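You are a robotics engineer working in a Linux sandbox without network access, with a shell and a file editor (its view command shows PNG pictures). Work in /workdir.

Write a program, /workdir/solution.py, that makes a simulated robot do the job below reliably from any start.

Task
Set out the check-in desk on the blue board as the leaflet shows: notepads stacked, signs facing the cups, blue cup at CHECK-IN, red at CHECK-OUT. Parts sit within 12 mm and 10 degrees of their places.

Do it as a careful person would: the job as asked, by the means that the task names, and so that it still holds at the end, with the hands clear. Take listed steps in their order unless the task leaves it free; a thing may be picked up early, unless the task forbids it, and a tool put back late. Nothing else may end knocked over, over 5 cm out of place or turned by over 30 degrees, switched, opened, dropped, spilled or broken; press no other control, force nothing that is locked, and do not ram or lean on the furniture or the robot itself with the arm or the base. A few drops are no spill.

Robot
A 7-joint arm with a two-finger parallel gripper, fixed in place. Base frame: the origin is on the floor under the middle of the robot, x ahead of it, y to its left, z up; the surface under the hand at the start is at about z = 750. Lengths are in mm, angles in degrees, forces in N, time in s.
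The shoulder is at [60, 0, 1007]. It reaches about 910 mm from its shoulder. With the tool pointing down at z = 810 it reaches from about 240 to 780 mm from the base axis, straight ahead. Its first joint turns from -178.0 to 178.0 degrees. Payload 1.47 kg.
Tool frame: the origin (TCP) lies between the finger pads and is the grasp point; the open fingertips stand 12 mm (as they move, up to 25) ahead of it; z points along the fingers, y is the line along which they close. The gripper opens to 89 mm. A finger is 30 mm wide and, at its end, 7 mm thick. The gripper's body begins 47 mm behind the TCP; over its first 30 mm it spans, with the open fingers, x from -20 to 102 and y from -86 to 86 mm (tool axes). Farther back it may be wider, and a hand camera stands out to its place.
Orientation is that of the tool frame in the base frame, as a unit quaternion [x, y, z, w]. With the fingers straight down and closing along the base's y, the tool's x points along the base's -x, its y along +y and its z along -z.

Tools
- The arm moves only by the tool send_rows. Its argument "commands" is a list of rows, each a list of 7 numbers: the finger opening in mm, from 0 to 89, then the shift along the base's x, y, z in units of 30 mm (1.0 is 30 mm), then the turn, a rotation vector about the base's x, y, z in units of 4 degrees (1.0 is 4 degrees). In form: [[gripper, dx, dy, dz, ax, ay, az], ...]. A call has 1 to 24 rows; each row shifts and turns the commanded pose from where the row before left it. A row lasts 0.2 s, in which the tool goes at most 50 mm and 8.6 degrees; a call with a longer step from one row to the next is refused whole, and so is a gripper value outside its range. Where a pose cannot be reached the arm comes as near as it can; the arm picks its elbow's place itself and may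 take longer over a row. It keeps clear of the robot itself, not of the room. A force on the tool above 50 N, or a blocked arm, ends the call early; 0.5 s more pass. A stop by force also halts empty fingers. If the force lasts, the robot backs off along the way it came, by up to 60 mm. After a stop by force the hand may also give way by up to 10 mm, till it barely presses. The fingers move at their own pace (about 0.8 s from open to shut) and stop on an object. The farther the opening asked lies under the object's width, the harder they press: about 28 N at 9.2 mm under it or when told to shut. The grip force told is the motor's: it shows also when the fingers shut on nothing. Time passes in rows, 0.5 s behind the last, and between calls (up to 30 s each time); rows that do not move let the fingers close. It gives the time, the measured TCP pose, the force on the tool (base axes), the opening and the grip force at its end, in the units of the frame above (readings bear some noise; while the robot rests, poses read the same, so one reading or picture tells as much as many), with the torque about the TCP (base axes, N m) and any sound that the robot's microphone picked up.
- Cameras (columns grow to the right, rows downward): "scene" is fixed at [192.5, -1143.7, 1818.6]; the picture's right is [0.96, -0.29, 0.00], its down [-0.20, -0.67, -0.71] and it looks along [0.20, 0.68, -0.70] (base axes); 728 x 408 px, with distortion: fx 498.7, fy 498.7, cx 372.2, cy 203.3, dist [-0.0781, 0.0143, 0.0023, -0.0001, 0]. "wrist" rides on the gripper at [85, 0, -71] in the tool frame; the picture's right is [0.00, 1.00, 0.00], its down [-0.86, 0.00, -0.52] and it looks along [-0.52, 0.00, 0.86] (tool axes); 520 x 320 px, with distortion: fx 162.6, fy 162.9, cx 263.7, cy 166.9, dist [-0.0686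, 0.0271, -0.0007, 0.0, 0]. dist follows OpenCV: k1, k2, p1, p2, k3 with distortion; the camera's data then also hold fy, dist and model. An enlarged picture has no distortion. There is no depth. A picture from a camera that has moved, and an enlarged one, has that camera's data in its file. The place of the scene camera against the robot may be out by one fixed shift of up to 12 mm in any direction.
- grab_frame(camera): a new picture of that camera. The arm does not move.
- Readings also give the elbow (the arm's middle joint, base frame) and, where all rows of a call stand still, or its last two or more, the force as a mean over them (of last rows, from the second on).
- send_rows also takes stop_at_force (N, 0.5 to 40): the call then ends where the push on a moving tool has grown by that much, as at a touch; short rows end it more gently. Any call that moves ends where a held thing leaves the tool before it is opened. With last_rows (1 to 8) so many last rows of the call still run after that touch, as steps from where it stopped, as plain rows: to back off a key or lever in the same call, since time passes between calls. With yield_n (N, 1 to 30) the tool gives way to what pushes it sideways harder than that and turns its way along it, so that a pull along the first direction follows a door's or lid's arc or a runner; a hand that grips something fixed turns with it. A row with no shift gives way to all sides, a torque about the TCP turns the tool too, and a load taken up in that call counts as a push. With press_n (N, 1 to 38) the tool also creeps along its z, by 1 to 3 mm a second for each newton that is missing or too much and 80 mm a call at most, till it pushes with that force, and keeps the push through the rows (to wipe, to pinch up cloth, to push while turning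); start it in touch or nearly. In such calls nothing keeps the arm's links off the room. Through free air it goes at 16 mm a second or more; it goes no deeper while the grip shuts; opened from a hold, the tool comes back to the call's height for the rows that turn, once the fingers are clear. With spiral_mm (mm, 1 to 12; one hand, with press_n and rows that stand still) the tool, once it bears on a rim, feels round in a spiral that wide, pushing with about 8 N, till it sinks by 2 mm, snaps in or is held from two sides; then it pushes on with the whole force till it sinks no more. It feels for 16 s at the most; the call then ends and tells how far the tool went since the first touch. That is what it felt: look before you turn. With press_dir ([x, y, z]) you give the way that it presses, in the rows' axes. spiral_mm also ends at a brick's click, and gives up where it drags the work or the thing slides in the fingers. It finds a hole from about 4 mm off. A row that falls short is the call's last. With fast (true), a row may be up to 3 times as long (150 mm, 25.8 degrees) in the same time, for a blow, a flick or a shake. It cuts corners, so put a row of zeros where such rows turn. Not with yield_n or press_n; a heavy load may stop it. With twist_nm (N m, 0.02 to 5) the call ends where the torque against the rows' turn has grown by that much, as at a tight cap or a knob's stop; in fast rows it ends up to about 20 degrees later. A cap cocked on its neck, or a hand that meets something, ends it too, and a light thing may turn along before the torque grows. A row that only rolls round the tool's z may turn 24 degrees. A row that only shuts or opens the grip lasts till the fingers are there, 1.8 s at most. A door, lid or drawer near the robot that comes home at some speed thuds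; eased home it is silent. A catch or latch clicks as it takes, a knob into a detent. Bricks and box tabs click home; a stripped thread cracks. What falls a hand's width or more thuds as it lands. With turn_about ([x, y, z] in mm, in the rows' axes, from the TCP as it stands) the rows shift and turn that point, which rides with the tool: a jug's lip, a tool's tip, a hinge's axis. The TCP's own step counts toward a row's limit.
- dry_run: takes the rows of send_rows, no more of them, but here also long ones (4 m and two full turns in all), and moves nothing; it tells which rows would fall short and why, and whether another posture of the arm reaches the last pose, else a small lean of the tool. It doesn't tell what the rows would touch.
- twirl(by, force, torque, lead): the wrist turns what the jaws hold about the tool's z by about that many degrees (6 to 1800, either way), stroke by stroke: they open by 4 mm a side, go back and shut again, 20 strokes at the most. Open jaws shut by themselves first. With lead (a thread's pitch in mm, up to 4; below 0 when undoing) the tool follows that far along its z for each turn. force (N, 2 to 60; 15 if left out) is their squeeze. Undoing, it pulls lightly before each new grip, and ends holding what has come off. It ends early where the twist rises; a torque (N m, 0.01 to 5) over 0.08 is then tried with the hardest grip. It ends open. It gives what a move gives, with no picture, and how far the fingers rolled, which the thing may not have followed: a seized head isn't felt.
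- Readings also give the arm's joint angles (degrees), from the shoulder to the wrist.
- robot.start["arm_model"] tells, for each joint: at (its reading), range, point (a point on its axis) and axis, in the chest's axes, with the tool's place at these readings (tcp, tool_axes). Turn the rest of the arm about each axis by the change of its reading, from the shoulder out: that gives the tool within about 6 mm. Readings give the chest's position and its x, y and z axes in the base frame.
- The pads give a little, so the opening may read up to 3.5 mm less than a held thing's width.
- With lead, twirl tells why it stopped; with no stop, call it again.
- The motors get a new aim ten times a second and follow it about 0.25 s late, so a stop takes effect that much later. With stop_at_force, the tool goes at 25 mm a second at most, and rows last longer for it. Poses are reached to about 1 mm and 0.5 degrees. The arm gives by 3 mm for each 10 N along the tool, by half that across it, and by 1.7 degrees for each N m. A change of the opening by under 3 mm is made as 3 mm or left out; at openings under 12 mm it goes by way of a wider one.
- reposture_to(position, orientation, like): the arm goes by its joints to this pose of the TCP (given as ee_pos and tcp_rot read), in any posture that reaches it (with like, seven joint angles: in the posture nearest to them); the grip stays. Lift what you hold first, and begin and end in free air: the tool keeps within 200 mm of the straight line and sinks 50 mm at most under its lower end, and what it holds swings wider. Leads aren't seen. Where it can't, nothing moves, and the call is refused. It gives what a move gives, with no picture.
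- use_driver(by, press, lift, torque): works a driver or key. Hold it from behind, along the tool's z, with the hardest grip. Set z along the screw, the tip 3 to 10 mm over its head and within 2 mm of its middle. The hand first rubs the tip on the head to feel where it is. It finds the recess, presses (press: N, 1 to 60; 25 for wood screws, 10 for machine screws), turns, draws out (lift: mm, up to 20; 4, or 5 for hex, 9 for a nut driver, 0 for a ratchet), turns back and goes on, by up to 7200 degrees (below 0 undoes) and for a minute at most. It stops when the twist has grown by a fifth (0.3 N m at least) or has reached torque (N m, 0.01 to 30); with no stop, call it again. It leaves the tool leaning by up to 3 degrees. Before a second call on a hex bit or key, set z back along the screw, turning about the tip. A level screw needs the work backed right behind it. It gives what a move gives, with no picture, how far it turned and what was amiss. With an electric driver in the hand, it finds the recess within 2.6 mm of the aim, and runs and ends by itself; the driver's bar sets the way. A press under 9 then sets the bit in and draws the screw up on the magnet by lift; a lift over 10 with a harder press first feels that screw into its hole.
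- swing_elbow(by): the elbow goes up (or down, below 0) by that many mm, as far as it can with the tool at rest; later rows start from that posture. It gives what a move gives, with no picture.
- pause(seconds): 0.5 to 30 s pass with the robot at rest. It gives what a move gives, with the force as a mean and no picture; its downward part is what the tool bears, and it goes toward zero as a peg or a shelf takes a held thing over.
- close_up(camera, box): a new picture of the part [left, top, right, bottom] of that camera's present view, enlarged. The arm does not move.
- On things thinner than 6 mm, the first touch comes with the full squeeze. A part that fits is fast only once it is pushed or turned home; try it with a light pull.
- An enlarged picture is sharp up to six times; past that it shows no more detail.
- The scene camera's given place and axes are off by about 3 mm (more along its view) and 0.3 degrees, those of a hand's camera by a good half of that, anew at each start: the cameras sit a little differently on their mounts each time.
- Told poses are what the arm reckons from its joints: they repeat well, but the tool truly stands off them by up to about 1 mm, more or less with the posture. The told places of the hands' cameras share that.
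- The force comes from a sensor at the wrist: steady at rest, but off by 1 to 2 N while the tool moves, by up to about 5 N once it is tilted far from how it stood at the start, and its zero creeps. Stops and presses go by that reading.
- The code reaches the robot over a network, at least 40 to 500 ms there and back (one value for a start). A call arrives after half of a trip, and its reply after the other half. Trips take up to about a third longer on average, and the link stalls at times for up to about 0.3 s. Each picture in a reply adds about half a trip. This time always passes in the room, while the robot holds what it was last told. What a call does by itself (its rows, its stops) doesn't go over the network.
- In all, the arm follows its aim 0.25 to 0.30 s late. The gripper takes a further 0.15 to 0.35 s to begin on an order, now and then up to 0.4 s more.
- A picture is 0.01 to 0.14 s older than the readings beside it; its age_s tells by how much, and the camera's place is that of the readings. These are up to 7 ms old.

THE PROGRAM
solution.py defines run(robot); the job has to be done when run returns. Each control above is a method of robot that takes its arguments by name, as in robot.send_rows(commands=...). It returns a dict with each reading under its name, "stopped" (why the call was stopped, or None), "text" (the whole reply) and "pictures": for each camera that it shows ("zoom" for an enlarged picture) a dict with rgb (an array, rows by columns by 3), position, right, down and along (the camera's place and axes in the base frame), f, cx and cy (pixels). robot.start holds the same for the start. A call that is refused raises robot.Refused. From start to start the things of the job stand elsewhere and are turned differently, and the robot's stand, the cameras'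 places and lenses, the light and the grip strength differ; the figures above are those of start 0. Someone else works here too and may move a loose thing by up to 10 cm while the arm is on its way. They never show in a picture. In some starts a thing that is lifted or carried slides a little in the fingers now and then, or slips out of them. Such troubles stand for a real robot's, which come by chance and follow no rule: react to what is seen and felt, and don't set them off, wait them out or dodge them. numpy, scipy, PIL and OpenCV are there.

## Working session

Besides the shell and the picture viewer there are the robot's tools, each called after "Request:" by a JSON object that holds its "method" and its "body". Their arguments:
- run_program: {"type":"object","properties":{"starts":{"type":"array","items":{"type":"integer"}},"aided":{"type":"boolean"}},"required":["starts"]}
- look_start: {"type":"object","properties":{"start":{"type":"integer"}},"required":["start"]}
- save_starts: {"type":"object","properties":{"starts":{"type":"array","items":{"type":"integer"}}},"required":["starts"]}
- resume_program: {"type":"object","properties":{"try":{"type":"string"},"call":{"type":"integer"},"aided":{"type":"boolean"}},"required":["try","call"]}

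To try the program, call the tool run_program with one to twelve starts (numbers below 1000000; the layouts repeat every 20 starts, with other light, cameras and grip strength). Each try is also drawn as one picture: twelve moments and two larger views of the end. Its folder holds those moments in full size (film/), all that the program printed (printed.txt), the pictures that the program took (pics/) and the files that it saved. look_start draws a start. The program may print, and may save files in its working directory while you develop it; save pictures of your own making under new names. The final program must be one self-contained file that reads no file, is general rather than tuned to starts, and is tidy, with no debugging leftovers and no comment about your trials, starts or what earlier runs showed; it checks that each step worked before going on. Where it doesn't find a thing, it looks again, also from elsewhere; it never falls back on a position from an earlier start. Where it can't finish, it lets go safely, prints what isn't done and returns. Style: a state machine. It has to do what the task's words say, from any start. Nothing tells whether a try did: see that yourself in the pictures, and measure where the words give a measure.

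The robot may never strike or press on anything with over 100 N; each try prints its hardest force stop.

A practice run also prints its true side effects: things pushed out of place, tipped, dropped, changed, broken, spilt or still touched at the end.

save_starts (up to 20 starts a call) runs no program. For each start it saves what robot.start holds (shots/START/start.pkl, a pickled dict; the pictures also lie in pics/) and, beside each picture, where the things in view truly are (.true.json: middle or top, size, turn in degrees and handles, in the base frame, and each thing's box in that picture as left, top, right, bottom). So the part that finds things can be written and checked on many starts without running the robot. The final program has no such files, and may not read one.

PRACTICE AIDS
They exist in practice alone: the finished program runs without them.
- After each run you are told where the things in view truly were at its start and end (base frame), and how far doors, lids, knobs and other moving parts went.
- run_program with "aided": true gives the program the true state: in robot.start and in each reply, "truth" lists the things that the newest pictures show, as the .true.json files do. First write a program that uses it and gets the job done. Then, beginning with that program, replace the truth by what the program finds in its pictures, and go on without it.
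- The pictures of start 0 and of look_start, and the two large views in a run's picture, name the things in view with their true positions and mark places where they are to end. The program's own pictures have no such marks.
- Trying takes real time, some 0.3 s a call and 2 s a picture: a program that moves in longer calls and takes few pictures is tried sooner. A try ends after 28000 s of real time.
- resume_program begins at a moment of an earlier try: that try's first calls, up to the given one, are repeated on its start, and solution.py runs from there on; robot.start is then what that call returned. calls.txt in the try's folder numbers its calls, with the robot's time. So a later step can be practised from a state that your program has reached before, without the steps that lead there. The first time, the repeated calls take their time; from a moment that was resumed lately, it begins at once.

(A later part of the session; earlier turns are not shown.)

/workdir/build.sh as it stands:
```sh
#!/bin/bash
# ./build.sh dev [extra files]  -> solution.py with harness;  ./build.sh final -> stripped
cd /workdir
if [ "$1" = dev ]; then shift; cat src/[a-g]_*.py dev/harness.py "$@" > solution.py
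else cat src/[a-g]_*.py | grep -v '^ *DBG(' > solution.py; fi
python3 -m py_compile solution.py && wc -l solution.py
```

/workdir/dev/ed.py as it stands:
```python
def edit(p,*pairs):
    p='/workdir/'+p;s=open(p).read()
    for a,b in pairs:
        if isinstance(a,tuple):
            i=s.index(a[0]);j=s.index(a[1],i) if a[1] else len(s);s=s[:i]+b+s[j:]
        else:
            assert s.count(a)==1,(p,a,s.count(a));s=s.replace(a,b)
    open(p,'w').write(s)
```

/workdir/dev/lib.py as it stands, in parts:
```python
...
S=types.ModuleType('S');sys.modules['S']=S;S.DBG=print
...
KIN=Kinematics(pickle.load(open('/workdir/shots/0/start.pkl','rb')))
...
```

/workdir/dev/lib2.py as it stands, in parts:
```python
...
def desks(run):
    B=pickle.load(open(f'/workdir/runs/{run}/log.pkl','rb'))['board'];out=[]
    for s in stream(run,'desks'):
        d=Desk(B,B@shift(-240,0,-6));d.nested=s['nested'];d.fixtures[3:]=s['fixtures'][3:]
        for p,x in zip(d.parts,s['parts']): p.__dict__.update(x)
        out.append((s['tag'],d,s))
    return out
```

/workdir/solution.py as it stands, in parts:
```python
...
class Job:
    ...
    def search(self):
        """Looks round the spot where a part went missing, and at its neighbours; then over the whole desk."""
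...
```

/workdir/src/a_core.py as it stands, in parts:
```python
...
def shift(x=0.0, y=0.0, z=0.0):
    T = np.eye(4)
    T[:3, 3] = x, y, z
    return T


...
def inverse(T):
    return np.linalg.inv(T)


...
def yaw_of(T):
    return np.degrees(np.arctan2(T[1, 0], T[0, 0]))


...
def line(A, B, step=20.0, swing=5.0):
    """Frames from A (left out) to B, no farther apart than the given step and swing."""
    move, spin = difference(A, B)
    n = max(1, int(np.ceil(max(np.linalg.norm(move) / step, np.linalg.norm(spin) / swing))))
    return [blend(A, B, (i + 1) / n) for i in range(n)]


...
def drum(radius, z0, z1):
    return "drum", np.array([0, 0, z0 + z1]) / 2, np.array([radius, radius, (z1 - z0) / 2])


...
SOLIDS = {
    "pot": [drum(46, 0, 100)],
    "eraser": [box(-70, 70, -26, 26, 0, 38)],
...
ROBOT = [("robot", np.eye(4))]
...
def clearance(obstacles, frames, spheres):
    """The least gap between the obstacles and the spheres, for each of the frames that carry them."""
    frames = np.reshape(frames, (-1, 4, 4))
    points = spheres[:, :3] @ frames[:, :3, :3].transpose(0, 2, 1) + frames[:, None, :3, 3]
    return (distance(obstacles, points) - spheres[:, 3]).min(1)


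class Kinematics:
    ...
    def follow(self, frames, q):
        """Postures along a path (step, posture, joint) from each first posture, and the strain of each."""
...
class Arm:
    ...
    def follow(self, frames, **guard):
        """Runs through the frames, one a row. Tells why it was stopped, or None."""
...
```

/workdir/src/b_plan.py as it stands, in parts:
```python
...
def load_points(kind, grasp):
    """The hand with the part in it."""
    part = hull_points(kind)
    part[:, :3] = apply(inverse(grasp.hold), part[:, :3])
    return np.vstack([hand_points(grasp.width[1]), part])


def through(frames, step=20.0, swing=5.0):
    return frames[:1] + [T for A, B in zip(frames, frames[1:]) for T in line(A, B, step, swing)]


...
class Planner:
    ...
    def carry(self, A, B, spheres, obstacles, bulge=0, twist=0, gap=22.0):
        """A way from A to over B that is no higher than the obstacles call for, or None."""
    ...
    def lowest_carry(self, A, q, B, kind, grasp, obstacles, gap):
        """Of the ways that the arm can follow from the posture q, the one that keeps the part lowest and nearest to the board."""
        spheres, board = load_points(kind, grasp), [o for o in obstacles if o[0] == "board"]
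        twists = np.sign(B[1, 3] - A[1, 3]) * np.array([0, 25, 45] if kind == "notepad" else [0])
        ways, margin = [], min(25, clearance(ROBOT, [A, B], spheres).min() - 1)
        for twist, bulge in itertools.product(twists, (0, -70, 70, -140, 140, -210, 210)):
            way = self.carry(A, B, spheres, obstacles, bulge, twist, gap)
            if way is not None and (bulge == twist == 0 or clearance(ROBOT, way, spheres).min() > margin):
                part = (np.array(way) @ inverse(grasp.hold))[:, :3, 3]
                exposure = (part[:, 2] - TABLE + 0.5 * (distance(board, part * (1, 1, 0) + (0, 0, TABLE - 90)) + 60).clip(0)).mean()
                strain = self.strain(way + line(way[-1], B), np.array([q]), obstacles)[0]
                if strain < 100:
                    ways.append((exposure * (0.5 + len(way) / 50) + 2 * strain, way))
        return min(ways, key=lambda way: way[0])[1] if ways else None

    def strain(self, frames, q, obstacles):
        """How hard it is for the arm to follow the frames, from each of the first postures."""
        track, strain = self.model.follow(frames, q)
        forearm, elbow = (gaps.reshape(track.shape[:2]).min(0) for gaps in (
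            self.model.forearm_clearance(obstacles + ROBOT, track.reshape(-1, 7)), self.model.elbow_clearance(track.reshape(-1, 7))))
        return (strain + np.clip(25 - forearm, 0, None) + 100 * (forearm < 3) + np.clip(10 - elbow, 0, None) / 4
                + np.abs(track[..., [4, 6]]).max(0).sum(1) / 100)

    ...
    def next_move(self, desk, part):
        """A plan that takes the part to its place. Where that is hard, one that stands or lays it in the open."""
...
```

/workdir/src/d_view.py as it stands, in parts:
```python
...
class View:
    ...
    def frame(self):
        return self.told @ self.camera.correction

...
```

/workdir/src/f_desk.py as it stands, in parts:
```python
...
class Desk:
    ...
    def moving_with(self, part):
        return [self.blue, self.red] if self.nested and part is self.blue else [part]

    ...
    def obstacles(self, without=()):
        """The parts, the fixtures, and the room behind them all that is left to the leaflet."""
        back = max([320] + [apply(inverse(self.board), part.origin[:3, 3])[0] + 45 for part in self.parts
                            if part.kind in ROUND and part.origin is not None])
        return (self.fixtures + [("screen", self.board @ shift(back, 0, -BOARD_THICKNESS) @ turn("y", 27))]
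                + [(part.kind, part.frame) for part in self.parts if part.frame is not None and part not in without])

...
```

```bash
cd /workdir && cat src/g_job.py
```

```text
# --------------------------------------------------------------------------
# Taking pictures
# --------------------------------------------------------------------------

# Bearing and radius round the shoulder, height, lean and roll of the tool.
SURVEY = [(25, 290, 1010, 0, -135), (-40, 290, 1010, 0, 135), (-50, 400, 1060, 30, 0),
          (-8, 560, 1050, 15, 0), (-8, 400, 1070, 35, 0), (40, 400, 1060, 30, 0)]
SECOND_SURVEY = [(60, 380, 1100, 25, 0), (15, 490, 1080, 25, 0), (-30, 490, 1080, 25, 0),
                 (-70, 380, 1100, 25, 0), (-15, 270, 1060, 0, 135)]


class Eyes:
    def __init__(self, robot, arm):
        self.robot, self.arm = robot, arm
        self.cameras = {name: Camera(np.eye(4), np.ones(3, np.float32)) for name in MOUNT_PLAY}
        self.whole = {name: View(robot.start["pictures"][name], camera, []) for name, camera in self.cameras.items()}
        self.mount = inverse(arm.pose) @ self.whole["wrist"].told

    def enlarged(self, name, low, high):
        picture = self.robot.close_up(camera=name, box=np.r_[low, high].tolist())["pictures"]["zoom"]
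        bodies = [apply(self.arm.pose, body) for body in hand_bodies(self.arm.width)]
        if name == "scene":
            bodies += arm_bodies(self.arm.model, self.arm.joints)
        return View(picture, self.cameras[name], bodies)

    def view_of(self, name, points):
        """An enlarged picture that takes in the points."""
        whole = self.whole[name]
        frame = self.arm.pose @ self.mount if name == "wrist" else whole.told
        pixels = np.clip(whole.project(points, frame @ whole.camera.correction), 0, whole.size)
        low, high = pixels.min(0), pixels.max(0)
        half = np.clip(((high - low) / whole.size).max(), 1 / 6, 1) * whole.size / 2
        middle = np.clip((low + high) / 2, half, whole.size - half)
        return self.enlarged(name, middle - half, middle + half)

    def view_round(self, name, points, margin):
        """An enlarged picture of the points and of the desk round them."""
        return self.view_of(name, np.vstack([points + offset for offset in ring(margin, 0)[:-1:9]]))

    def close_look(self, look, frame):
        return [self.view_round(name, apply(frame, np.vstack([piece.corners for piece in look])), 18) for name in self.cameras]

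    def sweep(self):
        """What the hand's camera sees beyond the fingers, in three enlarged pictures."""
        size = self.whole["wrist"].size
        return [self.enlarged("wrist", size * (left, 0.08), size * (left + 0.54, 0.62)) for left in (0, 0.23, 0.46)]

    def overview(self):
        return self.view_of("scene", np.array(list(itertools.product((200, 820), (-680, 520), (TABLE, TABLE + 100)))))


# --------------------------------------------------------------------------
# The job
# --------------------------------------------------------------------------

MAX_TRIES, MAX_SEARCHES, MAX_TROUBLES = 12, 12, 30


class State(Enum):
    SURVEY, CHOOSE, SEARCH, APPROACH, TAKE, CARRY, SET_DOWN, PUSH, VERIFY, RECOVER, INSPECT, FINISH, END = range(13)


class Job:
    """Each state is the method of its name, and returns the next state."""

    def __init__(self, robot):
        self.robot = robot
        self.arm = Arm(robot)
        self.eyes = Eyes(robot, self.arm)
        self.planner = Planner(self.arm.model)
        self.desk = self.part = self.plan = None
        self.holding = False
        self.inspected = False
        self.way_back = []     # frames that lead the empty hand out from among the parts
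        self.troubles = 0

    def run(self):
        state = State.SURVEY
        while state is not State.END:
            DBG("STATE", state.name, self.part and self.part.name, self.arm.reading["time"])
            try:
                state = getattr(self, state.name.lower())()
            except (Trouble, self.robot.Refused) as trouble:
                print(f"{state.name.lower()}: {trouble}")
                self.troubles += 1
                state = State.RECOVER if self.troubles < MAX_TROUBLES else State.END if state is State.FINISH else State.FINISH
        self.report()

    # Moves

    def go(self, goal, step=25.0, swing=5.0, slack=4.0, **guard):
        stopped = self.arm.move(goal, step, swing, **guard)
        if stopped or self.arm.misses(goal, slack):
            raise Trouble(stopped or "a pose is out of reach")

    def rise(self, height):
        """Goes straight up till the hand is over the height, or as far as the arm reaches."""
        lowest = apply(self.arm.pose, hand_points(self.arm.width)[:, :3])[:, 2].min()
        for rise in np.arange(height - lowest, 0, -20):
            goal = shift(0, 0, rise) @ self.arm.pose
            if self.arm.model.solve(goal, [self.arm.joints], 15)[1][0] < 2:
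                return self.go(goal, 35, slack=np.inf)

    def route_to(self, goal, posture):
        obstacles = self.desk.obstacles() if self.desk else [("table", shift(-1000, 0, TABLE + 120))]
        return self.planner.route(self.arm.pose, self.arm.joints, goal, posture, hand_points(self.arm.opening), obstacles)

    def travel(self, goal, posture):
        """Takes the empty hand to a frame in a given posture."""
        arm, route = self.arm, self.route_to(goal, posture)
        if route is None:
            raise Trouble("there is no free way")
        rise, postures, _ = route
        if rise:
            self.go(shift(0, 0, rise) @ arm.pose, 40)
        for last in postures:
            for q in np.linspace(arm.joints, last, int(np.abs(last - arm.joints).max() / 60) + 2)[1:]:
                frames = arm.model.forward(np.linspace(arm.joints, q, 16)[1:])[0]
                try:
                    stopped = arm.reposture(frames[-1], q)
                except self.robot.Refused:
                    stopped = arm.follow(frames)
                if stopped:
                    raise Trouble(stopped)
        self.go(goal, 30)

    def reach(self, goal):
        posture, _ = self.planner.best_posture([goal], self.desk.obstacles() if self.desk else [])
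        if posture is None:
            raise Trouble("a pose is out of reach")
        self.travel(goal, posture)

    # Looking

    def look_from(self, viewpoints):
        self.rise(TABLE + 150)
        views = []
        for bearing, radius, height, lean, roll in viewpoints:
            self.reach(flat(*self.arm.model.shoulder[:2], height, bearing) @ shift(radius) @ leaning(0, lean, roll))
            views += self.eyes.sweep()
        return views + [self.eyes.overview()]

    def look_round(self, point):
        """Views of a spot from above and from three sides, as far as the arm gets there."""
        self.rise(TABLE + 150)
        point, views = np.r_[point[:2], TABLE + 30], []
        for side, leans in ((-70, (35, 20)), (0, (40, 25)), (70, (35, 20)), (0, (0, 12))):
            goals = [shift(*point) @ leaning(self.arm.model.bearing(point) + side / share, lean) @ shift(-35, 0, -240)
                     for share in (1, 2) for lean in leans]
            for goal in goals:
                posture, strain = self.planner.best_posture([goal], self.desk.obstacles())
                gap = clearance(self.desk.obstacles() + ROBOT, goal, hand_points(self.arm.opening))[0]
                outside = np.linalg.norm((apply(goal, WRIST_IN_TOOL) - self.arm.model.shoulder)[:2]) > 190
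                if strain < 30 and gap > 30 and outside and self.route_to(goal, posture):
                    self.travel(goal, posture)
                    views.append(self.eyes.view_round("wrist", point, 210))
                    break
        return views + [self.eyes.view_round("scene", point, 250)]

    def confirm(self, part, within=15.0):
        """Looks at the part from where the hand is, and tells whether it is about where it should be.

        Less will do where an earlier doubt about this very spot has proved groundless."""
        sighting = self.desk.sight(part, self.eyes.close_look(self.desk.look(part), part.frame), part.frame, 10)
        DBG("  confirm", part.name, sighting.frame, round(sighting.edges, 2), round(sighting.colours, 2), round(sighting.coverage, 2), np.round(part.offset(sighting.frame), 1))
        if sighting.score < CONVINCING / np.sqrt(1 + len(part.failures())) or part.offset(sighting.frame)[0] > within:
            return False
        self.desk.note(part, sighting.frame)
        return True

    def grips(self):
        """Whether the readings tell of the planned part between the fingers; a soft cup may take a moment to settle."""
        low, high = self.plan.grasp.width
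        for _ in range(3):
            self.arm.rest()
            if low < self.arm.width < high and self.arm.reading["gripper_force"] > 0.6:
                return True
        return False

    # States

    def survey(self):
        views = []
        for viewpoints in (SURVEY, SECOND_SURVEY):
            views += self.look_from(viewpoints)
            board = find_board(views, self.eyes.cameras)
            if board is not None:
                self.desk = Desk(board, find_edge(views, board))
                self.desk.find(views)
                return State.CHOOSE
        return State.FINISH

    def choose(self):
        desk = self.desk
        if any(not part.located and part.searches < MAX_SEARCHES for part in desk.parts):
            return State.SEARCH
        for part in desk.parts:
            if part.located and not desk.is_placed(part) and desk.has_base(part):
                part = desk.blocker(part) or part
                if part.tries < MAX_TRIES:
                    self.part, self.inspected = part, False
                    part.tries += 1
                    return State.PUSH if desk.is_on_rack(part) else State.APPROACH
        return State.FINISH if self.inspected else State.INSPECT

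    def search(self):
        """Looks round the spot where a part went missing, and at its neighbours; then over the whole desk."""
        desk, views = self.desk, []
        missing = [part for part in desk.parts if not part.located and part.searches < MAX_SEARCHES]
        for part in missing:
            part.searches += 1
        lost = self.part if self.part in missing else missing[0]
        if lost.frame is not None:
            views += self.look_round(lost.frame[:3, 3])
            neighbours = [part for part in desk.parts if part.located and not desk.is_covered(part)
                          and np.linalg.norm((part.frame - lost.frame)[:2, 3]) < 170]
            for part in neighbours:
                part.located = False
            missing += neighbours
            desk.find(views)
        for viewpoints, needed in ((SURVEY, CONVINCING), (SECOND_SURVEY, POSSIBLE)):
            if not all(part.located for part in missing):
                views += self.look_from(viewpoints)
                desk.find(views, needed)
        for part in missing:
            part.searches += 0 if part.located else MAX_SEARCHES // 2
        return State.CHOOSE

    def approach(self):
        desk, part = self.desk, self.part
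        self.plan = self.planner.next_move(desk, part)
        if self.plan is None and part.kind == "notepad":
            return State.PUSH
        if self.plan is None:
            part.tries += MAX_TRIES // 3
            raise Trouble(f"there is no way to take the {part.name}")
        self.arm.grip(self.plan.grasp.opening)
        self.travel(part.frame @ self.plan.grasp.way_in[0], self.plan.posture)
        if not self.confirm(part):
            raise Trouble(f"the {part.name} has moved")
        return State.TAKE

    def take(self):
        part, grasp = self.part, self.plan.grasp
        self.way_back = [part.frame @ grasp.way_in[0]]
        self.go(self.way_back[0])
        self.go(part.frame @ grasp.way_in[1], 10, stop_at_force=6)
        if not self.confirm(part, 5):
            raise Trouble(f"the {part.name} has moved")
        for T in grasp.way_in[1:]:
            self.way_back.insert(0, self.arm.pose)
            self.go(part.frame @ T, 4, 2)
        self.arm.grip(grasp.squeeze)
        if not self.grips():
            raise Trouble(f"the fingers did not get the {part.name}")
        self.holding = part.taken = True
        self.desk.nested &= part is not self.desk.red
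        return State.CARRY

    def carry(self):
        """Keeps the part low. A notepad may sag, so its way to the rack is felt, and taken higher after a touch."""
        desk, part, grasp = self.desk, self.part, self.plan.grasp
        self.way_back = []
        self.go(shift(0, 0, 15) @ self.arm.pose, 5)
        for gap in (12 if part is desk.red else 22, 70, 120):
            way = self.planner.lowest_carry(self.arm.pose, self.arm.joints, self.plan.goal @ grasp.landing, part.kind, grasp,
                                            desk.obstacles(desk.moving_with(part)), gap)
            if way is None:
                raise Trouble("there is no free way")
            felt = sum(np.linalg.norm((T - way[-1])[:2, 3]) < 200 for T in way[1:]) if part.kind == "notepad" else 0
            stopped = self.arm.follow(way[:len(way) - felt]) or felt and self.arm.follow(way[-felt:], stop_at_force=5)
            if not self.grips():
                raise Trouble(stopped or f"the {part.name} did not come along")
            if not self.arm.misses(way[-1], 10 if stopped else 30):
                return State.SET_DOWN
        raise Trouble(stopped or "a pose is out of reach")

    def set_down(self):
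        desk, part, grasp = self.desk, self.part, self.plan.grasp
        goal = self.plan.goal
        landing = goal @ grasp.landing
        if self.arm.pose[2, 3] > landing[2, 3] + 35:
            self.arm.move(shift(0, 0, 35) @ landing, 15)
        if not self.grips():
            raise Trouble(f"the {part.name} has slipped out")
        self.arm.move(shift(0, 0, -1) @ landing, 5, stop_at_force=3)
        if self.arm.misses(landing, 15 if part.kind == "cup" else 30):
            raise Trouble(f"the {part.name} touched down too early")
        self.arm.grip(grasp.release)
        self.holding = False
        desk.note(part, goal @ shift(-OVERHANG * (part.kind == "notepad")))
        self.way_back = [goal @ T for T in grasp.way_out]
        self.back_out(5 if part.kind == "notepad" else 15)
        return State.PUSH if part.kind == "notepad" else State.VERIFY

    def back_out(self, step):
        while self.way_back:
            self.go(self.way_back.pop(0), step, 2.5)

    def push(self):
        """Slides a notepad by its edge with both fingertips, which also squares it. After a jolt it goes on while the pad gives way."""
        arm, pad, push = self.arm, self.part, self.planner.push(self.desk, self.part)
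        hover, start, *course = push.way
        pad.failed += ((pad.frame, start),)   # this counts only as long as the pad stays where it is
        self.travel(hover, push.posture)
        arm.grip(push.opening)
        self.way_back = [hover]
        self.go(shift(0, 0, 25) @ start)
        self.go(start, 10, stop_at_force=5)
        for goal in course:
            last = hover
            while arm.move(goal, 4, 1, stop_at_force=4) and arm.misses(goal, 12) and arm.misses(last, 2):
                last = arm.pose
        unsure = pad.fallen or len(course) > 1 or arm.misses(course[-1], 12)
        self.desk.note(pad, shift(*(arm.pose - course[-1])[:2, 3]) @ push.goal)
        back = (push.way[-2] - push.way[-1])[:2, 3]
        self.way_back = [shift(*(15 * back / np.linalg.norm(back)), rise) @ arm.pose for rise in (0, 100)]
        self.back_out(20)
        if unsure:
            self.desk.doubt(pad)
        return State.CHOOSE if unsure else State.VERIFY

    def verify(self):
        self.plan = None
        if not self.confirm(self.part):
            self.desk.doubt(self.part)
        return State.CHOOSE

    def recover(self):
        if self.desk is None:
            return State.SURVEY
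        if self.plan:
            self.part.failed += ((self.part.frame, self.part.frame @ self.plan.grasp.hold),)
        if self.holding:
            self.let_go()
        elif self.way_back and self.plan:
            self.arm.grip(self.plan.grasp.opening)
        self.plan = None
        if self.part:
            self.desk.doubt(self.part)
        self.back_out(10)
        return State.CHOOSE

    def let_go(self):
        """Ends a carry that has failed: notes where the part fell, or puts it back."""
        part, grasp = self.part, self.plan.grasp
        self.holding = False
        if self.grips():
            origin = part.frame @ grasp.way_in[-1]
            self.arm.move(shift(0, 0, 25) @ self.arm.pose, 10)
            way = self.planner.carry(self.arm.pose, origin, load_points(part.kind, grasp), self.desk.obstacles(self.desk.moving_with(part)))
            if way is not None and not self.arm.follow(way):
                self.arm.move(shift(0, 0, -1) @ origin, 5, stop_at_force=3)
                self.way_back = [part.frame @ T for T in grasp.way_in[-2::-1]]
            else:
                self.arm.move(shift(0, 0, TABLE - self.arm.pose[2, 3]) @ self.arm.pose, 5, stop_at_force=3)
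        if not self.way_back:
            fallen = self.arm.pose @ inverse(grasp.hold)
            self.desk.note(part, flat(*fallen[:2, 3], self.desk.levels(part.kind, fallen[:3, 3]).min(), yaw_of(fallen)))
        self.arm.grip(grasp.opening)

    def inspect(self):
        self.part = None
        views = self.look_from(SURVEY[::-1])
        for part in [part for part in self.desk.parts if not self.desk.is_covered(part)]:
            part.located = False
        self.desk.find(views)
        self.inspected = True
        return State.CHOOSE

    def finish(self):
        if self.holding:
            self.let_go()
        self.back_out(10)
        self.rise(TABLE + 200)
        return State.END

    def report(self):
        if self.desk is None:
            print("Nothing is done: the board was not found.")
            return
        undone = [part.name for part in self.desk.parts if not self.desk.is_placed(part, 3.5)]
        print("Not in place: " + ", ".join(undone) + "." if undone else "The desk is set out.")


def run(robot):
    Job(robot).run()
```

```bash
cd /workdir && ./build.sh final && python3 - <<'E'
import ast,re,collections
s=open('solution.py').read()
t=ast.parse(s)
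words=collections.Counter(re.findall(r'[A-Za-z_][A-Za-z_0-9]*',s))
names=set()
for n in ast.walk(t):
    if isinstance(n,(ast.FunctionDef,ast.ClassDef)): names.add(n.name)
    if isinstance(n,ast.Name) and isinstance(n.ctx,ast.Store): names.add(n.id)
    if isinstance(n,ast.Attribute) and isinstance(n.ctx,ast.Store): names.add(n.attr)
print('once:',[n for n in sorted(names) if words[n]==1])
for f in ast.walk(t):
    if isinstance(f,ast.FunctionDef):
        st={n.id for n in ast.walk(f) if isinstance(n,ast.Name) and isinstance(n.ctx,ast.Store)}|{a.arg for a in f.args.args}
        ld={n.id for n in ast.walk(f) if isinstance(n,ast.Name) and isinstance(n.ctx,ast.Load)}
        u=st-ld-{'_','self'}
        if u: print(f.name,u)
for i,l in enumerate(s.split('\n'),1):
    if len(l)>132: print(i,len(l),l.strip()[:70])
print([l for l in s.split('\n') if re.search(r'DBG|truth|open\(|start 0|trial run',l)])
E
cat dev/t59.py; cat dev/pl.sh; sed -n 1,60p dev/t12.py
```

```text
2058 solution.py
once: ['approach', 'choose', 'finish', 'force', 'inspect', 'recover', 'set_down', 'survey', 'verify']
eraser_paint {'ny', 'nx'}
gel_paint {'ny', 'nx', 'y', 'x', 'nz'}
holder_paint {'ny', 'z', 'nx', 'y', 'x'}
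notepad_paint {'x', 'z', 'ny', 'nx'}
paint {'x', 'ny', 'nx'}
510 133 + dearer(wall_grasps(leans(0, 12, 24, 34) + steep[:2], 29, 31, 18, 4.5
613 133 self.model.forearm_clearance(obstacles + ROBOT, track.reshape(-1, 7)),
689 139 choices += [(25, [spot @ resting(desk.look(part), turn("z", self.model
710 134 """The first push of a notepad that there is room for and that has not
711 137 stances = [(opening, side) for side in (0, 12, -12, 24, -24, 36, -36) 
713 136 lanes, obstacles = [flat(*T[:2, 3], 0, yaw_of(T) + heading) @ shift(0,
714 140 hull, half = apply(inverse(lanes[0]) @ pad.frame, hull_points(pad.kind
722 140 tool = shift(0, side, height) @ turn("y", -lean) @ shift(-FINGER_WIDTH
723 143 way = [lanes[0] @ shift(start - gap, 0, up) @ tool for up in (100, 0)]
916 135 "notepad": [Piece(extrusion(PAD_WIDTH / 2, *itertools.product((-PAD_DE
920 138 "CHECK-OUT sign": sign_look("CHECK-OUT", "red ink", [(-71.2, -56.7), (
963 136 written = ramp(depth[..., 1], 0.05, 0.16) * ramp(paper[..., 1], 0.25, 
1065 142 cv2.remap(view.contrast, (grid + gap * side[:, None]).astype(np.float3
1073 134 place = offsets[:, 1:-1] + self.pitch[:, None] * (after - before) / np
1088 144 link = extrusion(14, (half - 2, tip - 40), (half + 24, tip - 34), (knu
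1151 133 return trace.rates([trace.view.project(apply(T @ small_move(0.1 * unit
1263 154 weight = np.clip(facing - 0.15, 0, None) * view.shows(spots, others + 
1326 134 spots, normals, colours = (np.concatenate([getattr(piece, key) for pie
1337 153 inside = np.average([np.log(self.mean(colour, points[::len(points) // 
1511 142 return [(np.degrees(np.arctan2(dy, dx)), 0, [berth @ shift(x, y), bert
1568 135 in_holder = kind == "cup" and any(part.kind == "holder" and part.locat
1582 135 if other is part or not other.located or {other.kind, part.kind} == {"
1972 136 """Slides a notepad by its edge with both fingertips, which also squar
2022 140 way = self.planner.carry(self.arm.pose, origin, load_points(part.kind,
[]
from lib2 import *
P=Planner(KIN);S.DBG=lambda *a:None
name=sys.argv[1]
for run in sys.argv[2:]:
    d=[x for x in desks(run) if x[0]=='APPROACH '+name][0][1];p=d.part(name);pl=P.next_move(d,p);g=pl.grasp
    A=shift(0,0,15)@p.frame@g.way_in[-1];ob=d.obstacles(d.moving_with(p))
    q=KIN.follow(through([p.frame@T for T in g.way_in]+[A]),pl.posture[None])[0][-1,0]
    w=np.array(P.lowest_carry(A,q,pl.goal@g.landing,p.kind,g,ob,22));part=(w@inverse(g.hold))
    print(run[-3:],'n',len(w),'top',round(part[:,2,3].max()-750),'mean',round(part[:,2,3].mean()-750),'minx',round(part[:,0,3].min()),'z',(part[::3,2,3]-750).round().astype(int).tolist())
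#!/bin/bash
# pl.sh run : notepad log after the first drop
awk '/^DROPPED/{p=1} p' /workdir/runs/$1/printed.txt | grep -E '^(DROPPED|  push|  confirm|  found\? .*notepad|  plan|[a-z_]+:|stopped|STATE (TAKE|CARRY|SET))' | sed 's/; the commanded pose[^[]*/ /; s/  */ /g; s/notepad/pad/g' | cut -c1-170
from lib import *
import json
S.DBG=lambda *a:None
BY={0:-100,1:-50,2:-50,3:-50,5:-100,11:0,12:-200,14:0,15:-50,18:0,19:0}
from harn import TNAME
def desk_of(d):
    L=log(d);B=true_board(L);desk=Desk(B,B@shift(-240,0,-6));T={}
    for e in L[:20]:
        for t in e['truth']:
            if t['name'] in LOOKOF: T[t['name'],round(t['centre'][1],-1)]=t
    for p in desk.parts:
        k=[k for k in T if k[0]==TNAME[p.name]][0];desk.note(p,tframe(T.pop(k)))
    desk.nested=True;return desk
low=lambda desk,T,F,o:clearance([x for x in desk.fixtures if x[0] in GROUND],T@np.array(F),hand_points(o)).min()
S.LOW=-50
if __name__=='__main__':
  P=Planner(KIN);ims=[]
  for d in RUNS[int(sys.argv[1])::2][:int(sys.argv[2])]:
    desk=desk_of(d);row=[];im=np.full((450,500,3),255,np.uint8);px=lambda p:(int(200-p[1]/2.7),int(400-p[0]/2.2))
    cv2.polylines(im,[np.array([px(p) for p in apply(desk.board,oblong(-200,200,-270,270,0))])],0,(0,0,0))
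    for i,p in enumerate(desk.parts):
        t0=time.time();tg=desk.target(p)
        pl=P.plan(desk,p,[tg]);pl=pl and [pl]
        if pl:
            g=pl[0].grasp;q=KIN.follow(through([p.frame@T for T in g.way_in]),pl[0].posture[None])[0][-1,0];way=P.lowest_carry(p.frame@g.way_in[-1],q,pl[0].goal@g.landing,p.kind,g,desk.obstacles(desk.moving_with(p)),22);F=[T@inverse(g.hold) for T in way];z=[apply(T,hull_points(p.kind)[:,:3])[:,2].min()-756 for T in F]
            row.append(f'{p.kind} c{pl[0].cost:.0f} h{np.mean(z):.0f}/{max(z):.0f} g{low(desk,p.frame,g.way_in[:2],g.opening):.0f}/{low(desk,pl[0].goal,[g.way_out[0],g.landing],g.release):.0f}')
            for T,h in zip(F,z): cv2.circle(im,px(T[:3,3]),int(1+h/25),[int(c) for c in np.random.default_rng(i).integers(0,220,3)],1)
        else: row.append(p.name+' NONE')
        if p is desk.red: desk.nested=False
        desk.note(p,tg)
    print(d,' | '.join(row));ims.append(im)
  mont(ims,3,gamma=1,out=f'm{sys.argv[1]}.png')
```

```bash
cd /workdir/dev && export OMP_NUM_THREADS=1; R=$(ls ../runs | grep '^039_start' | tr '\n' ' '); echo $R; (time python3 t59.py eraser $R) 2>&1 | cut -c1-170; python3 t59.py "CHECK-OUT sign" $R | cut -c1-170
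```

```text
039_start181 039_start182 039_start183 039_start184 039_start185 039_start186 039_start187 039_start188 039_start189 039_start190 039_start191 039_start192
181 n 35 top 130 mean 82 minx 490 z [28, 66, 108, 130, 130, 130, 116, 74, 54, 54, 50, 30]
182 n 38 top 130 mean 76 minx 434 z [26, 60, 102, 130, 130, 130, 108, 66, 54, 54, 46, 30, 30]
183 n 31 top 130 mean 89 minx 520 z [29, 70, 112, 130, 130, 130, 98, 70, 70, 62, 30]
184 n 34 top 130 mean 84 minx 496 z [29, 70, 112, 130, 130, 130, 108, 66, 54, 62, 48, 30]
185 n 41 top 130 mean 70 minx 421 z [27, 62, 66, 90, 130, 130, 122, 80, 54, 54, 54, 50, 30, 30]
186 n 38 top 130 mean 71 minx 419 z [30, 66, 90, 130, 130, 122, 80, 54, 54, 54, 50, 30, 30]
187 n 32 top 130 mean 87 minx 521 z [26, 62, 104, 130, 130, 130, 104, 70, 70, 70, 34]
188 n 39 top 130 mean 71 minx 420 z [30, 66, 84, 126, 130, 126, 90, 54, 54, 54, 54, 30, 30]
189 n 34 top 130 mean 84 minx 495 z [29, 70, 112, 130, 130, 130, 108, 66, 54, 62, 48, 30]
190 n 38 top 130 mean 76 minx 424 z [28, 70, 112, 130, 130, 130, 98, 56, 54, 54, 50, 30, 30]
191 n 37 top 130 mean 81 minx 493 z [28, 68, 78, 118, 130, 130, 130, 102, 60, 54, 42, 30, 30]
192 n 43 top 130 mean 75 minx 421 z [28, 69, 70, 98, 130, 130, 130, 104, 62, 54, 54, 54, 36, 30, 30]

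real	0m14.545s
user	0m14.172s
sys	0m0.144s
181 n 37 top 136 mean 93 minx 395 z [57, 98, 120, 136, 135, 135, 119, 83, 78, 78, 60, 30, 30]
182 n 41 top 148 mean 101 minx 395 z [59, 102, 144, 148, 140, 139, 135, 127, 95, 82, 78, 74, 54, 30]
183 n 40 top 140 mean 96 minx 396 z [57, 94, 120, 120, 140, 139, 135, 123, 83, 82, 78, 70, 30, 30]
184 n 42 top 140 mean 100 minx 396 z [59, 103, 132, 118, 136, 140, 135, 131, 109, 82, 78, 78, 58, 36]
185 n 42 top 140 mean 100 minx 395 z [60, 103, 136, 122, 132, 140, 139, 131, 109, 82, 78, 78, 58, 30]
186 n 39 top 140 mean 94 minx 397 z [56, 93, 106, 136, 140, 135, 131, 105, 83, 78, 78, 58, 30]
187 n 33 top 136 mean 96 minx 396 z [55, 96, 136, 136, 135, 127, 95, 78, 78, 66, 58]
188 n 38 top 130 mean 92 minx 395 z [49, 90, 126, 130, 130, 130, 130, 90, 78, 78, 78, 42, 30]
189 n 41 top 193 mean 115 minx 397 z [59, 104, 148, 193, 180, 140, 140, 135, 123, 91, 78, 70, 66, 58]
190 n 37 top 140 mean 95 minx 394 z [59, 88, 118, 140, 135, 135, 123, 82, 78, 78, 70, 42, 50]
191 n 40 top 144 mean 97 minx 396 z [66, 103, 114, 129, 144, 143, 142, 112, 88, 83, 78, 60, 32, 30]
192 n 32 top 140 mean 96 minx 396 z [53, 80, 122, 139, 135, 127, 94, 78, 78, 66, 58]
```

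```bash
cd /workdir/dev && export OMP_NUM_THREADS=1; cat > t60.py <<'E'
from lib2 import *
P=Planner(KIN);S.DBG=lambda *a:None
name=sys.argv[1]
for run in sys.argv[2:]:
    d=[x for x in desks(run) if x[0]=='APPROACH '+name][0][1];p=d.part(name);pl=P.next_move(d,p);g=pl.grasp
    A=shift(0,0,15)@p.frame@g.way_in[-1];ob=d.obstacles(d.moving_with(p));B=pl.goal@g.landing
    q=KIN.follow(through([p.frame@T for T in g.way_in]+[A]),pl.posture[None])[0][-1,0]
    sp=load_points(p.kind,g)
    print(run,p.frame[:3,3].round(),round(yaw_of(p.frame)),[(o.name,o.frame[:2,3].round().tolist()) for o in d.parts if o.frame[1,3]>d.board[1,3]+150 and o is not p])
    for bulge in (0,70,140,210,280):
        w=P.carry(A,B,sp,ob,bulge,0,22)
        if w is None: print(bulge,None);continue
        part=np.array(w)@inverse(g.hold)
        print(' ',bulge,len(w),'robot',round(clearance(ROBOT,w,sp).min()),'strain',round(P.strain(w+line(w[-1],B),np.array([q]),ob)[0]),(part[::4,:3,3]-[0,0,750]).round().astype(int).tolist())
E
python3 t60.py eraser 039_start181 039_start183 039_start185 | cut -c1-260
```

```text
039_start181 [530. 306. 750.] -10 [('pen pot', [559.0, 150.0]), ('upper notepad', [331.0, 394.0]), ('CHECK-OUT sign', [726.0, 308.0]), ('blue cup', [723.0, 176.0]), ('red cup', [723.0, 176.0])]
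  0 31 robot 305 strain 0 [[530, 306, 28], [530, 306, 82], [562, 250, 126], [596, 164, 130], [617, 58, 130], [617, -53, 84], [597, -153, 118], [570, -228, 90]]
  70 31 robot 305 strain 0 [[530, 306, 30], [533, 295, 88], [542, 234, 130], [549, 145, 130], [554, 40, 126], [559, -66, 70], [563, -160, 70], [560, -229, 48]]
  140 35 robot 277 strain 0 [[530, 306, 28], [529, 297, 80], [518, 244, 130], [502, 171, 130], [491, 82, 130], [493, -11, 88], [511, -101, 54], [534, -177, 50], [552, -233, 30]]
  210 39 robot 210 strain 0 [[530, 306, 27], [526, 298, 76], [500, 252, 130], [467, 190, 130], [437, 114, 130], [426, 31, 90], [440, -51, 54], [473, -126, 54], [513, -189, 36], [547, -236, 30]]
  280 44 robot 135 strain 0 [[530, 306, 26], [517, 291, 76], [479, 250, 126], [434, 196, 130], [391, 132, 84], [365, 62, 30], [365, -9, 30], [392, -77, 54], [438, -139, 54], [489, -191, 30], [534, -231, 30]]
039_start183 [520. 324. 750.] -6 [('pen pot', [561.0, 149.0]), ('upper notepad', [334.0, 363.0]), ('CHECK-OUT sign', [733.0, 300.0]), ('blue cup', [712.0, 171.0]), ('red cup', [712.0, 171.0])]
  0 30 robot 298 strain 0 [[520, 324, 29], [535, 301, 86], [571, 232, 130], [604, 137, 130], [620, 28, 122], [614, -81, 70], [591, -174, 70], [565, -239, 38]]
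  70 31 robot 298 strain 0 [[520, 324, 29], [525, 301, 84], [537, 234, 130], [547, 143, 130], [555, 37, 126], [561, -68, 70], [564, -159, 70], [562, -227, 48]]
  140 35 robot 282 strain 0 [[520, 324, 26], [519, 314, 66], [510, 261, 122], [498, 185, 130], [489, 94, 130], [494, -3, 98], [513, -95, 54], [536, -173, 58], [554, -230, 30]]
  210 40 robot 211 strain 0 [[520, 324, 27], [516, 316, 70], [493, 271, 108], [464, 208, 130], [437, 132, 130], [425, 50, 98], [437, -33, 54], [468, -110, 54], [507, -174, 46], [542, -224, 30]]
  280 46 robot 136 strain 0 [[520, 324, 27], [514, 317, 70], [482, 279, 70], [441, 228, 70], [400, 165, 34], [370, 96, 30], [362, 24, 30], [380, -46, 46], [419, -110, 54], [468, -166, 50], [516, -211, 30], [553, -244, 30]]
039_start185 [515. 265. 750.] 28 [('pen pot', [558.0, 102.0]), ('upper notepad', [335.0, 347.0]), ('CHECK-OUT sign', [741.0, 240.0]), ('blue cup', [736.0, 113.0]), ('red cup', [736.0, 113.0])]
  0 31 robot 285 strain 0 [[515, 265, 30], [529, 245, 88], [564, 184, 130], [596, 98, 130], [614, -4, 118], [613, -110, 70], [595, -204, 70], [569, -276, 52]]
  70 32 robot 284 strain 0 [[515, 265, 28], [520, 245, 80], [531, 185, 130], [541, 102, 130], [549, 4, 130], [558, -98, 74], [563, -190, 70], [562, -263, 66]]
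  140 35 robot 279 strain 0 [[515, 265, 29], [513, 247, 62], [502, 193, 118], [490, 119, 130], [484, 32, 130], [492, -60, 102], [512, -148, 54], [536, -224, 58], [553, -281, 30]]
  210 41 robot 202 strain 0 [[515, 265, 27], [511, 258, 66], [489, 217, 76], [460, 160, 130], [433, 89, 130], [421, 11, 94], [431, -68, 54], [460, -144, 54], [498, -210, 54], [534, -263, 30], [558, -300, 30]]
  280 46 robot 129 strain 0 [[515, 265, 27], [509, 259, 70], [477, 223, 66], [436, 174, 42], [394, 114, 30], [365, 47, 30], [358, -24, 30], [377, -93, 36], [417, -157, 54], [467, -214, 54], [515, -260, 30], [551, -294, 30]]
```

```bash
cd /workdir && export OMP_NUM_THREADS=1; cat > /tmp/e.py <<'E'
import sys; sys.path.insert(0,'dev')
from ed import edit
edit('src/a_core.py',('"pot": [drum(46, 0, 100)]','"pot": [drum(47, 0, 103)]'))
edit('src/b_plan.py',('(0, -70, 70, -140, 140, -210, 210))','(0, -70, 70, -140, 140, -210, 210, -290, 290))'))
E
python3 /tmp/e.py; cd dev; R=$(ls ../runs | grep '^039_start' | tr '\n' ' '); for n in eraser "CHECK-OUT sign" "CHECK-IN sign" "pen pot"; do (python3 t59.py "$n" $R | cut -c1-170 > "/tmp/o_$n.txt") & done; wait; tail -n 20 /tmp/o_*.txt
```

```text
==> /tmp/o_CHECK-IN sign.txt <==
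181 n 42 top 84 mean 60 minx 372 z [63, 62, 53, 66, 83, 82, 77, 76, 72, 59, 59, 34, 30, 30]
182 n 43 top 76 mean 57 minx 371 z [53, 52, 52, 48, 76, 75, 75, 71, 71, 66, 62, 54, 30, 30, 30]
183 n 35 top 76 mean 61 minx 395 z [53, 52, 64, 76, 75, 71, 71, 70, 66, 62, 40, 30]
184 n 43 top 84 mean 58 minx 358 z [63, 62, 45, 84, 83, 82, 77, 76, 60, 55, 35, 34, 34, 30, 42]
185 n 42 top 76 mean 57 minx 363 z [53, 52, 52, 58, 75, 75, 71, 71, 66, 62, 62, 32, 30, 30]
186 n 42 top 108 mean 68 minx 380 z [63, 74, 63, 104, 107, 82, 81, 76, 76, 63, 63, 54, 30, 30]
187 n 35 top 85 mean 66 minx 395 z [63, 58, 77, 84, 82, 77, 76, 71, 63, 58, 36, 46]
188 n 36 top 85 mean 64 minx 394 z [63, 58, 71, 84, 83, 77, 76, 75, 63, 62, 42, 30]
189 n 43 top 76 mean 56 minx 365 z [52, 52, 52, 48, 76, 75, 75, 71, 71, 62, 62, 44, 30, 30, 30]
190 n 36 top 76 mean 63 minx 395 z [53, 52, 64, 76, 75, 71, 71, 70, 70, 66, 54, 32]
191 n 47 top 127 mean 73 minx 373 z [68, 112, 127, 98, 83, 96, 83, 82, 77, 76, 67, 59, 58, 34, 30, 30]
192 n 40 top 84 mean 59 minx 365 z [63, 62, 45, 84, 83, 82, 77, 76, 63, 55, 34, 34, 30, 30]

==> /tmp/o_CHECK-OUT sign.txt <==
181 n 37 top 140 mean 95 minx 395 z [57, 98, 122, 140, 139, 139, 123, 83, 78, 78, 60, 30, 30]
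182 n 44 top 140 mean 94 minx 372 z [58, 100, 102, 136, 140, 139, 139, 127, 85, 82, 74, 74, 74, 38, 30]
183 n 40 top 140 mean 97 minx 396 z [57, 94, 120, 120, 140, 139, 139, 127, 85, 82, 78, 70, 30, 30]
184 n 42 top 140 mean 101 minx 396 z [59, 103, 132, 118, 140, 140, 139, 135, 113, 82, 78, 78, 58, 36]
185 n 42 top 140 mean 100 minx 395 z [60, 103, 136, 122, 136, 140, 139, 135, 113, 82, 78, 78, 58, 30]
186 n 39 top 140 mean 95 minx 397 z [56, 93, 106, 140, 140, 139, 135, 109, 83, 78, 78, 58, 30]
187 n 33 top 140 mean 98 minx 396 z [59, 100, 140, 140, 139, 131, 99, 78, 78, 66, 58]
188 n 39 top 134 mean 93 minx 395 z [45, 80, 122, 134, 134, 134, 134, 108, 78, 78, 78, 56, 30]
189 n 41 top 193 mean 115 minx 397 z [59, 104, 148, 193, 180, 140, 140, 139, 127, 95, 78, 70, 66, 58]
190 n 37 top 140 mean 96 minx 394 z [59, 88, 122, 140, 139, 139, 127, 84, 78, 78, 70, 42, 50]
191 n 40 top 148 mean 98 minx 396 z [66, 103, 114, 129, 148, 147, 146, 116, 88, 83, 78, 60, 32, 30]
192 n 32 top 140 mean 97 minx 396 z [53, 86, 128, 139, 139, 131, 98, 78, 78, 66, 58]

==> /tmp/o_eraser.txt <==
181 n 45 top 130 mean 62 minx 353 z [27, 66, 108, 130, 130, 98, 56, 30, 30, 36, 54, 54, 36, 30, 30]
182 n 44 top 70 mean 43 minx 361 z [26, 66, 70, 70, 30, 30, 30, 30, 30, 54, 54, 54, 30, 30, 30]
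183 n 46 top 70 mean 46 minx 352 z [27, 66, 70, 70, 70, 48, 30, 30, 30, 30, 54, 54, 50, 30, 30, 30]
184 n 45 top 118 mean 54 minx 359 z [27, 66, 70, 104, 118, 76, 34, 30, 30, 46, 54, 54, 42, 30, 30]
185 n 47 top 70 mean 43 minx 348 z [28, 66, 70, 66, 46, 30, 30, 30, 30, 30, 54, 54, 54, 32, 30, 30]
186 n 46 top 70 mean 46 minx 346 z [27, 66, 70, 70, 70, 40, 30, 30, 30, 30, 54, 54, 54, 30, 30, 30]
187 n 47 top 70 mean 47 minx 354 z [27, 62, 70, 70, 70, 70, 38, 30, 30, 30, 54, 54, 54, 30, 30, 30]
188 n 46 top 70 mean 42 minx 348 z [28, 66, 70, 66, 30, 30, 30, 30, 30, 30, 54, 54, 54, 30, 30, 30]
189 n 47 top 70 mean 46 minx 357 z [27, 62, 70, 70, 70, 52, 30, 30, 30, 30, 54, 54, 54, 30, 30, 30]
190 n 45 top 118 mean 54 minx 351 z [24, 62, 76, 118, 114, 72, 30, 30, 30, 42, 54, 54, 38, 30, 30]
191 n 48 top 126 mean 59 minx 356 z [28, 68, 70, 80, 122, 126, 90, 48, 30, 30, 50, 54, 54, 32, 30, 30]
192 n 49 top 82 mean 45 minx 349 z [28, 69, 70, 70, 66, 32, 30, 30, 30, 30, 30, 54, 54, 54, 30, 30, 30]

==> /tmp/o_pen pot.txt <==
181 n 32 top 62 mean 43 minx 535 z [26, 26, 30, 30, 40, 58, 62, 62, 62, 36, 30]
182 n 30 top 54 mean 41 minx 519 z [22, 30, 30, 30, 54, 54, 54, 54, 50, 30]
183 n 29 top 54 mean 41 minx 509 z [22, 30, 30, 30, 54, 54, 54, 54, 40, 30]
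184 n 31 top 54 mean 41 minx 499 z [26, 30, 30, 30, 54, 54, 54, 54, 54, 30, 30]
185 n 31 top 54 mean 41 minx 526 z [22, 30, 30, 30, 54, 54, 54, 54, 54, 30, 30]
186 n 28 top 54 mean 42 minx 536 z [30, 30, 30, 40, 54, 54, 54, 54, 30, 30]
187 n 36 top 58 mean 43 minx 489 z [29, 58, 30, 30, 30, 54, 54, 54, 54, 54, 40, 30]
188 n 38 top 54 mean 42 minx 425 z [26, 30, 40, 54, 30, 42, 54, 54, 54, 54, 54, 30, 30]
189 n 29 top 54 mean 42 minx 535 z [26, 30, 30, 36, 54, 54, 54, 54, 36, 30]
190 n 33 top 66 mean 45 minx 518 z [28, 66, 48, 30, 30, 54, 54, 54, 54, 50, 30]
191 n 29 top 54 mean 41 minx 510 z [26, 30, 30, 30, 54, 54, 54, 54, 42, 30]
192 n 31 top 54 mean 43 minx 496 z [28, 54, 30, 30, 42, 54, 54, 54, 54, 30, 30]
```

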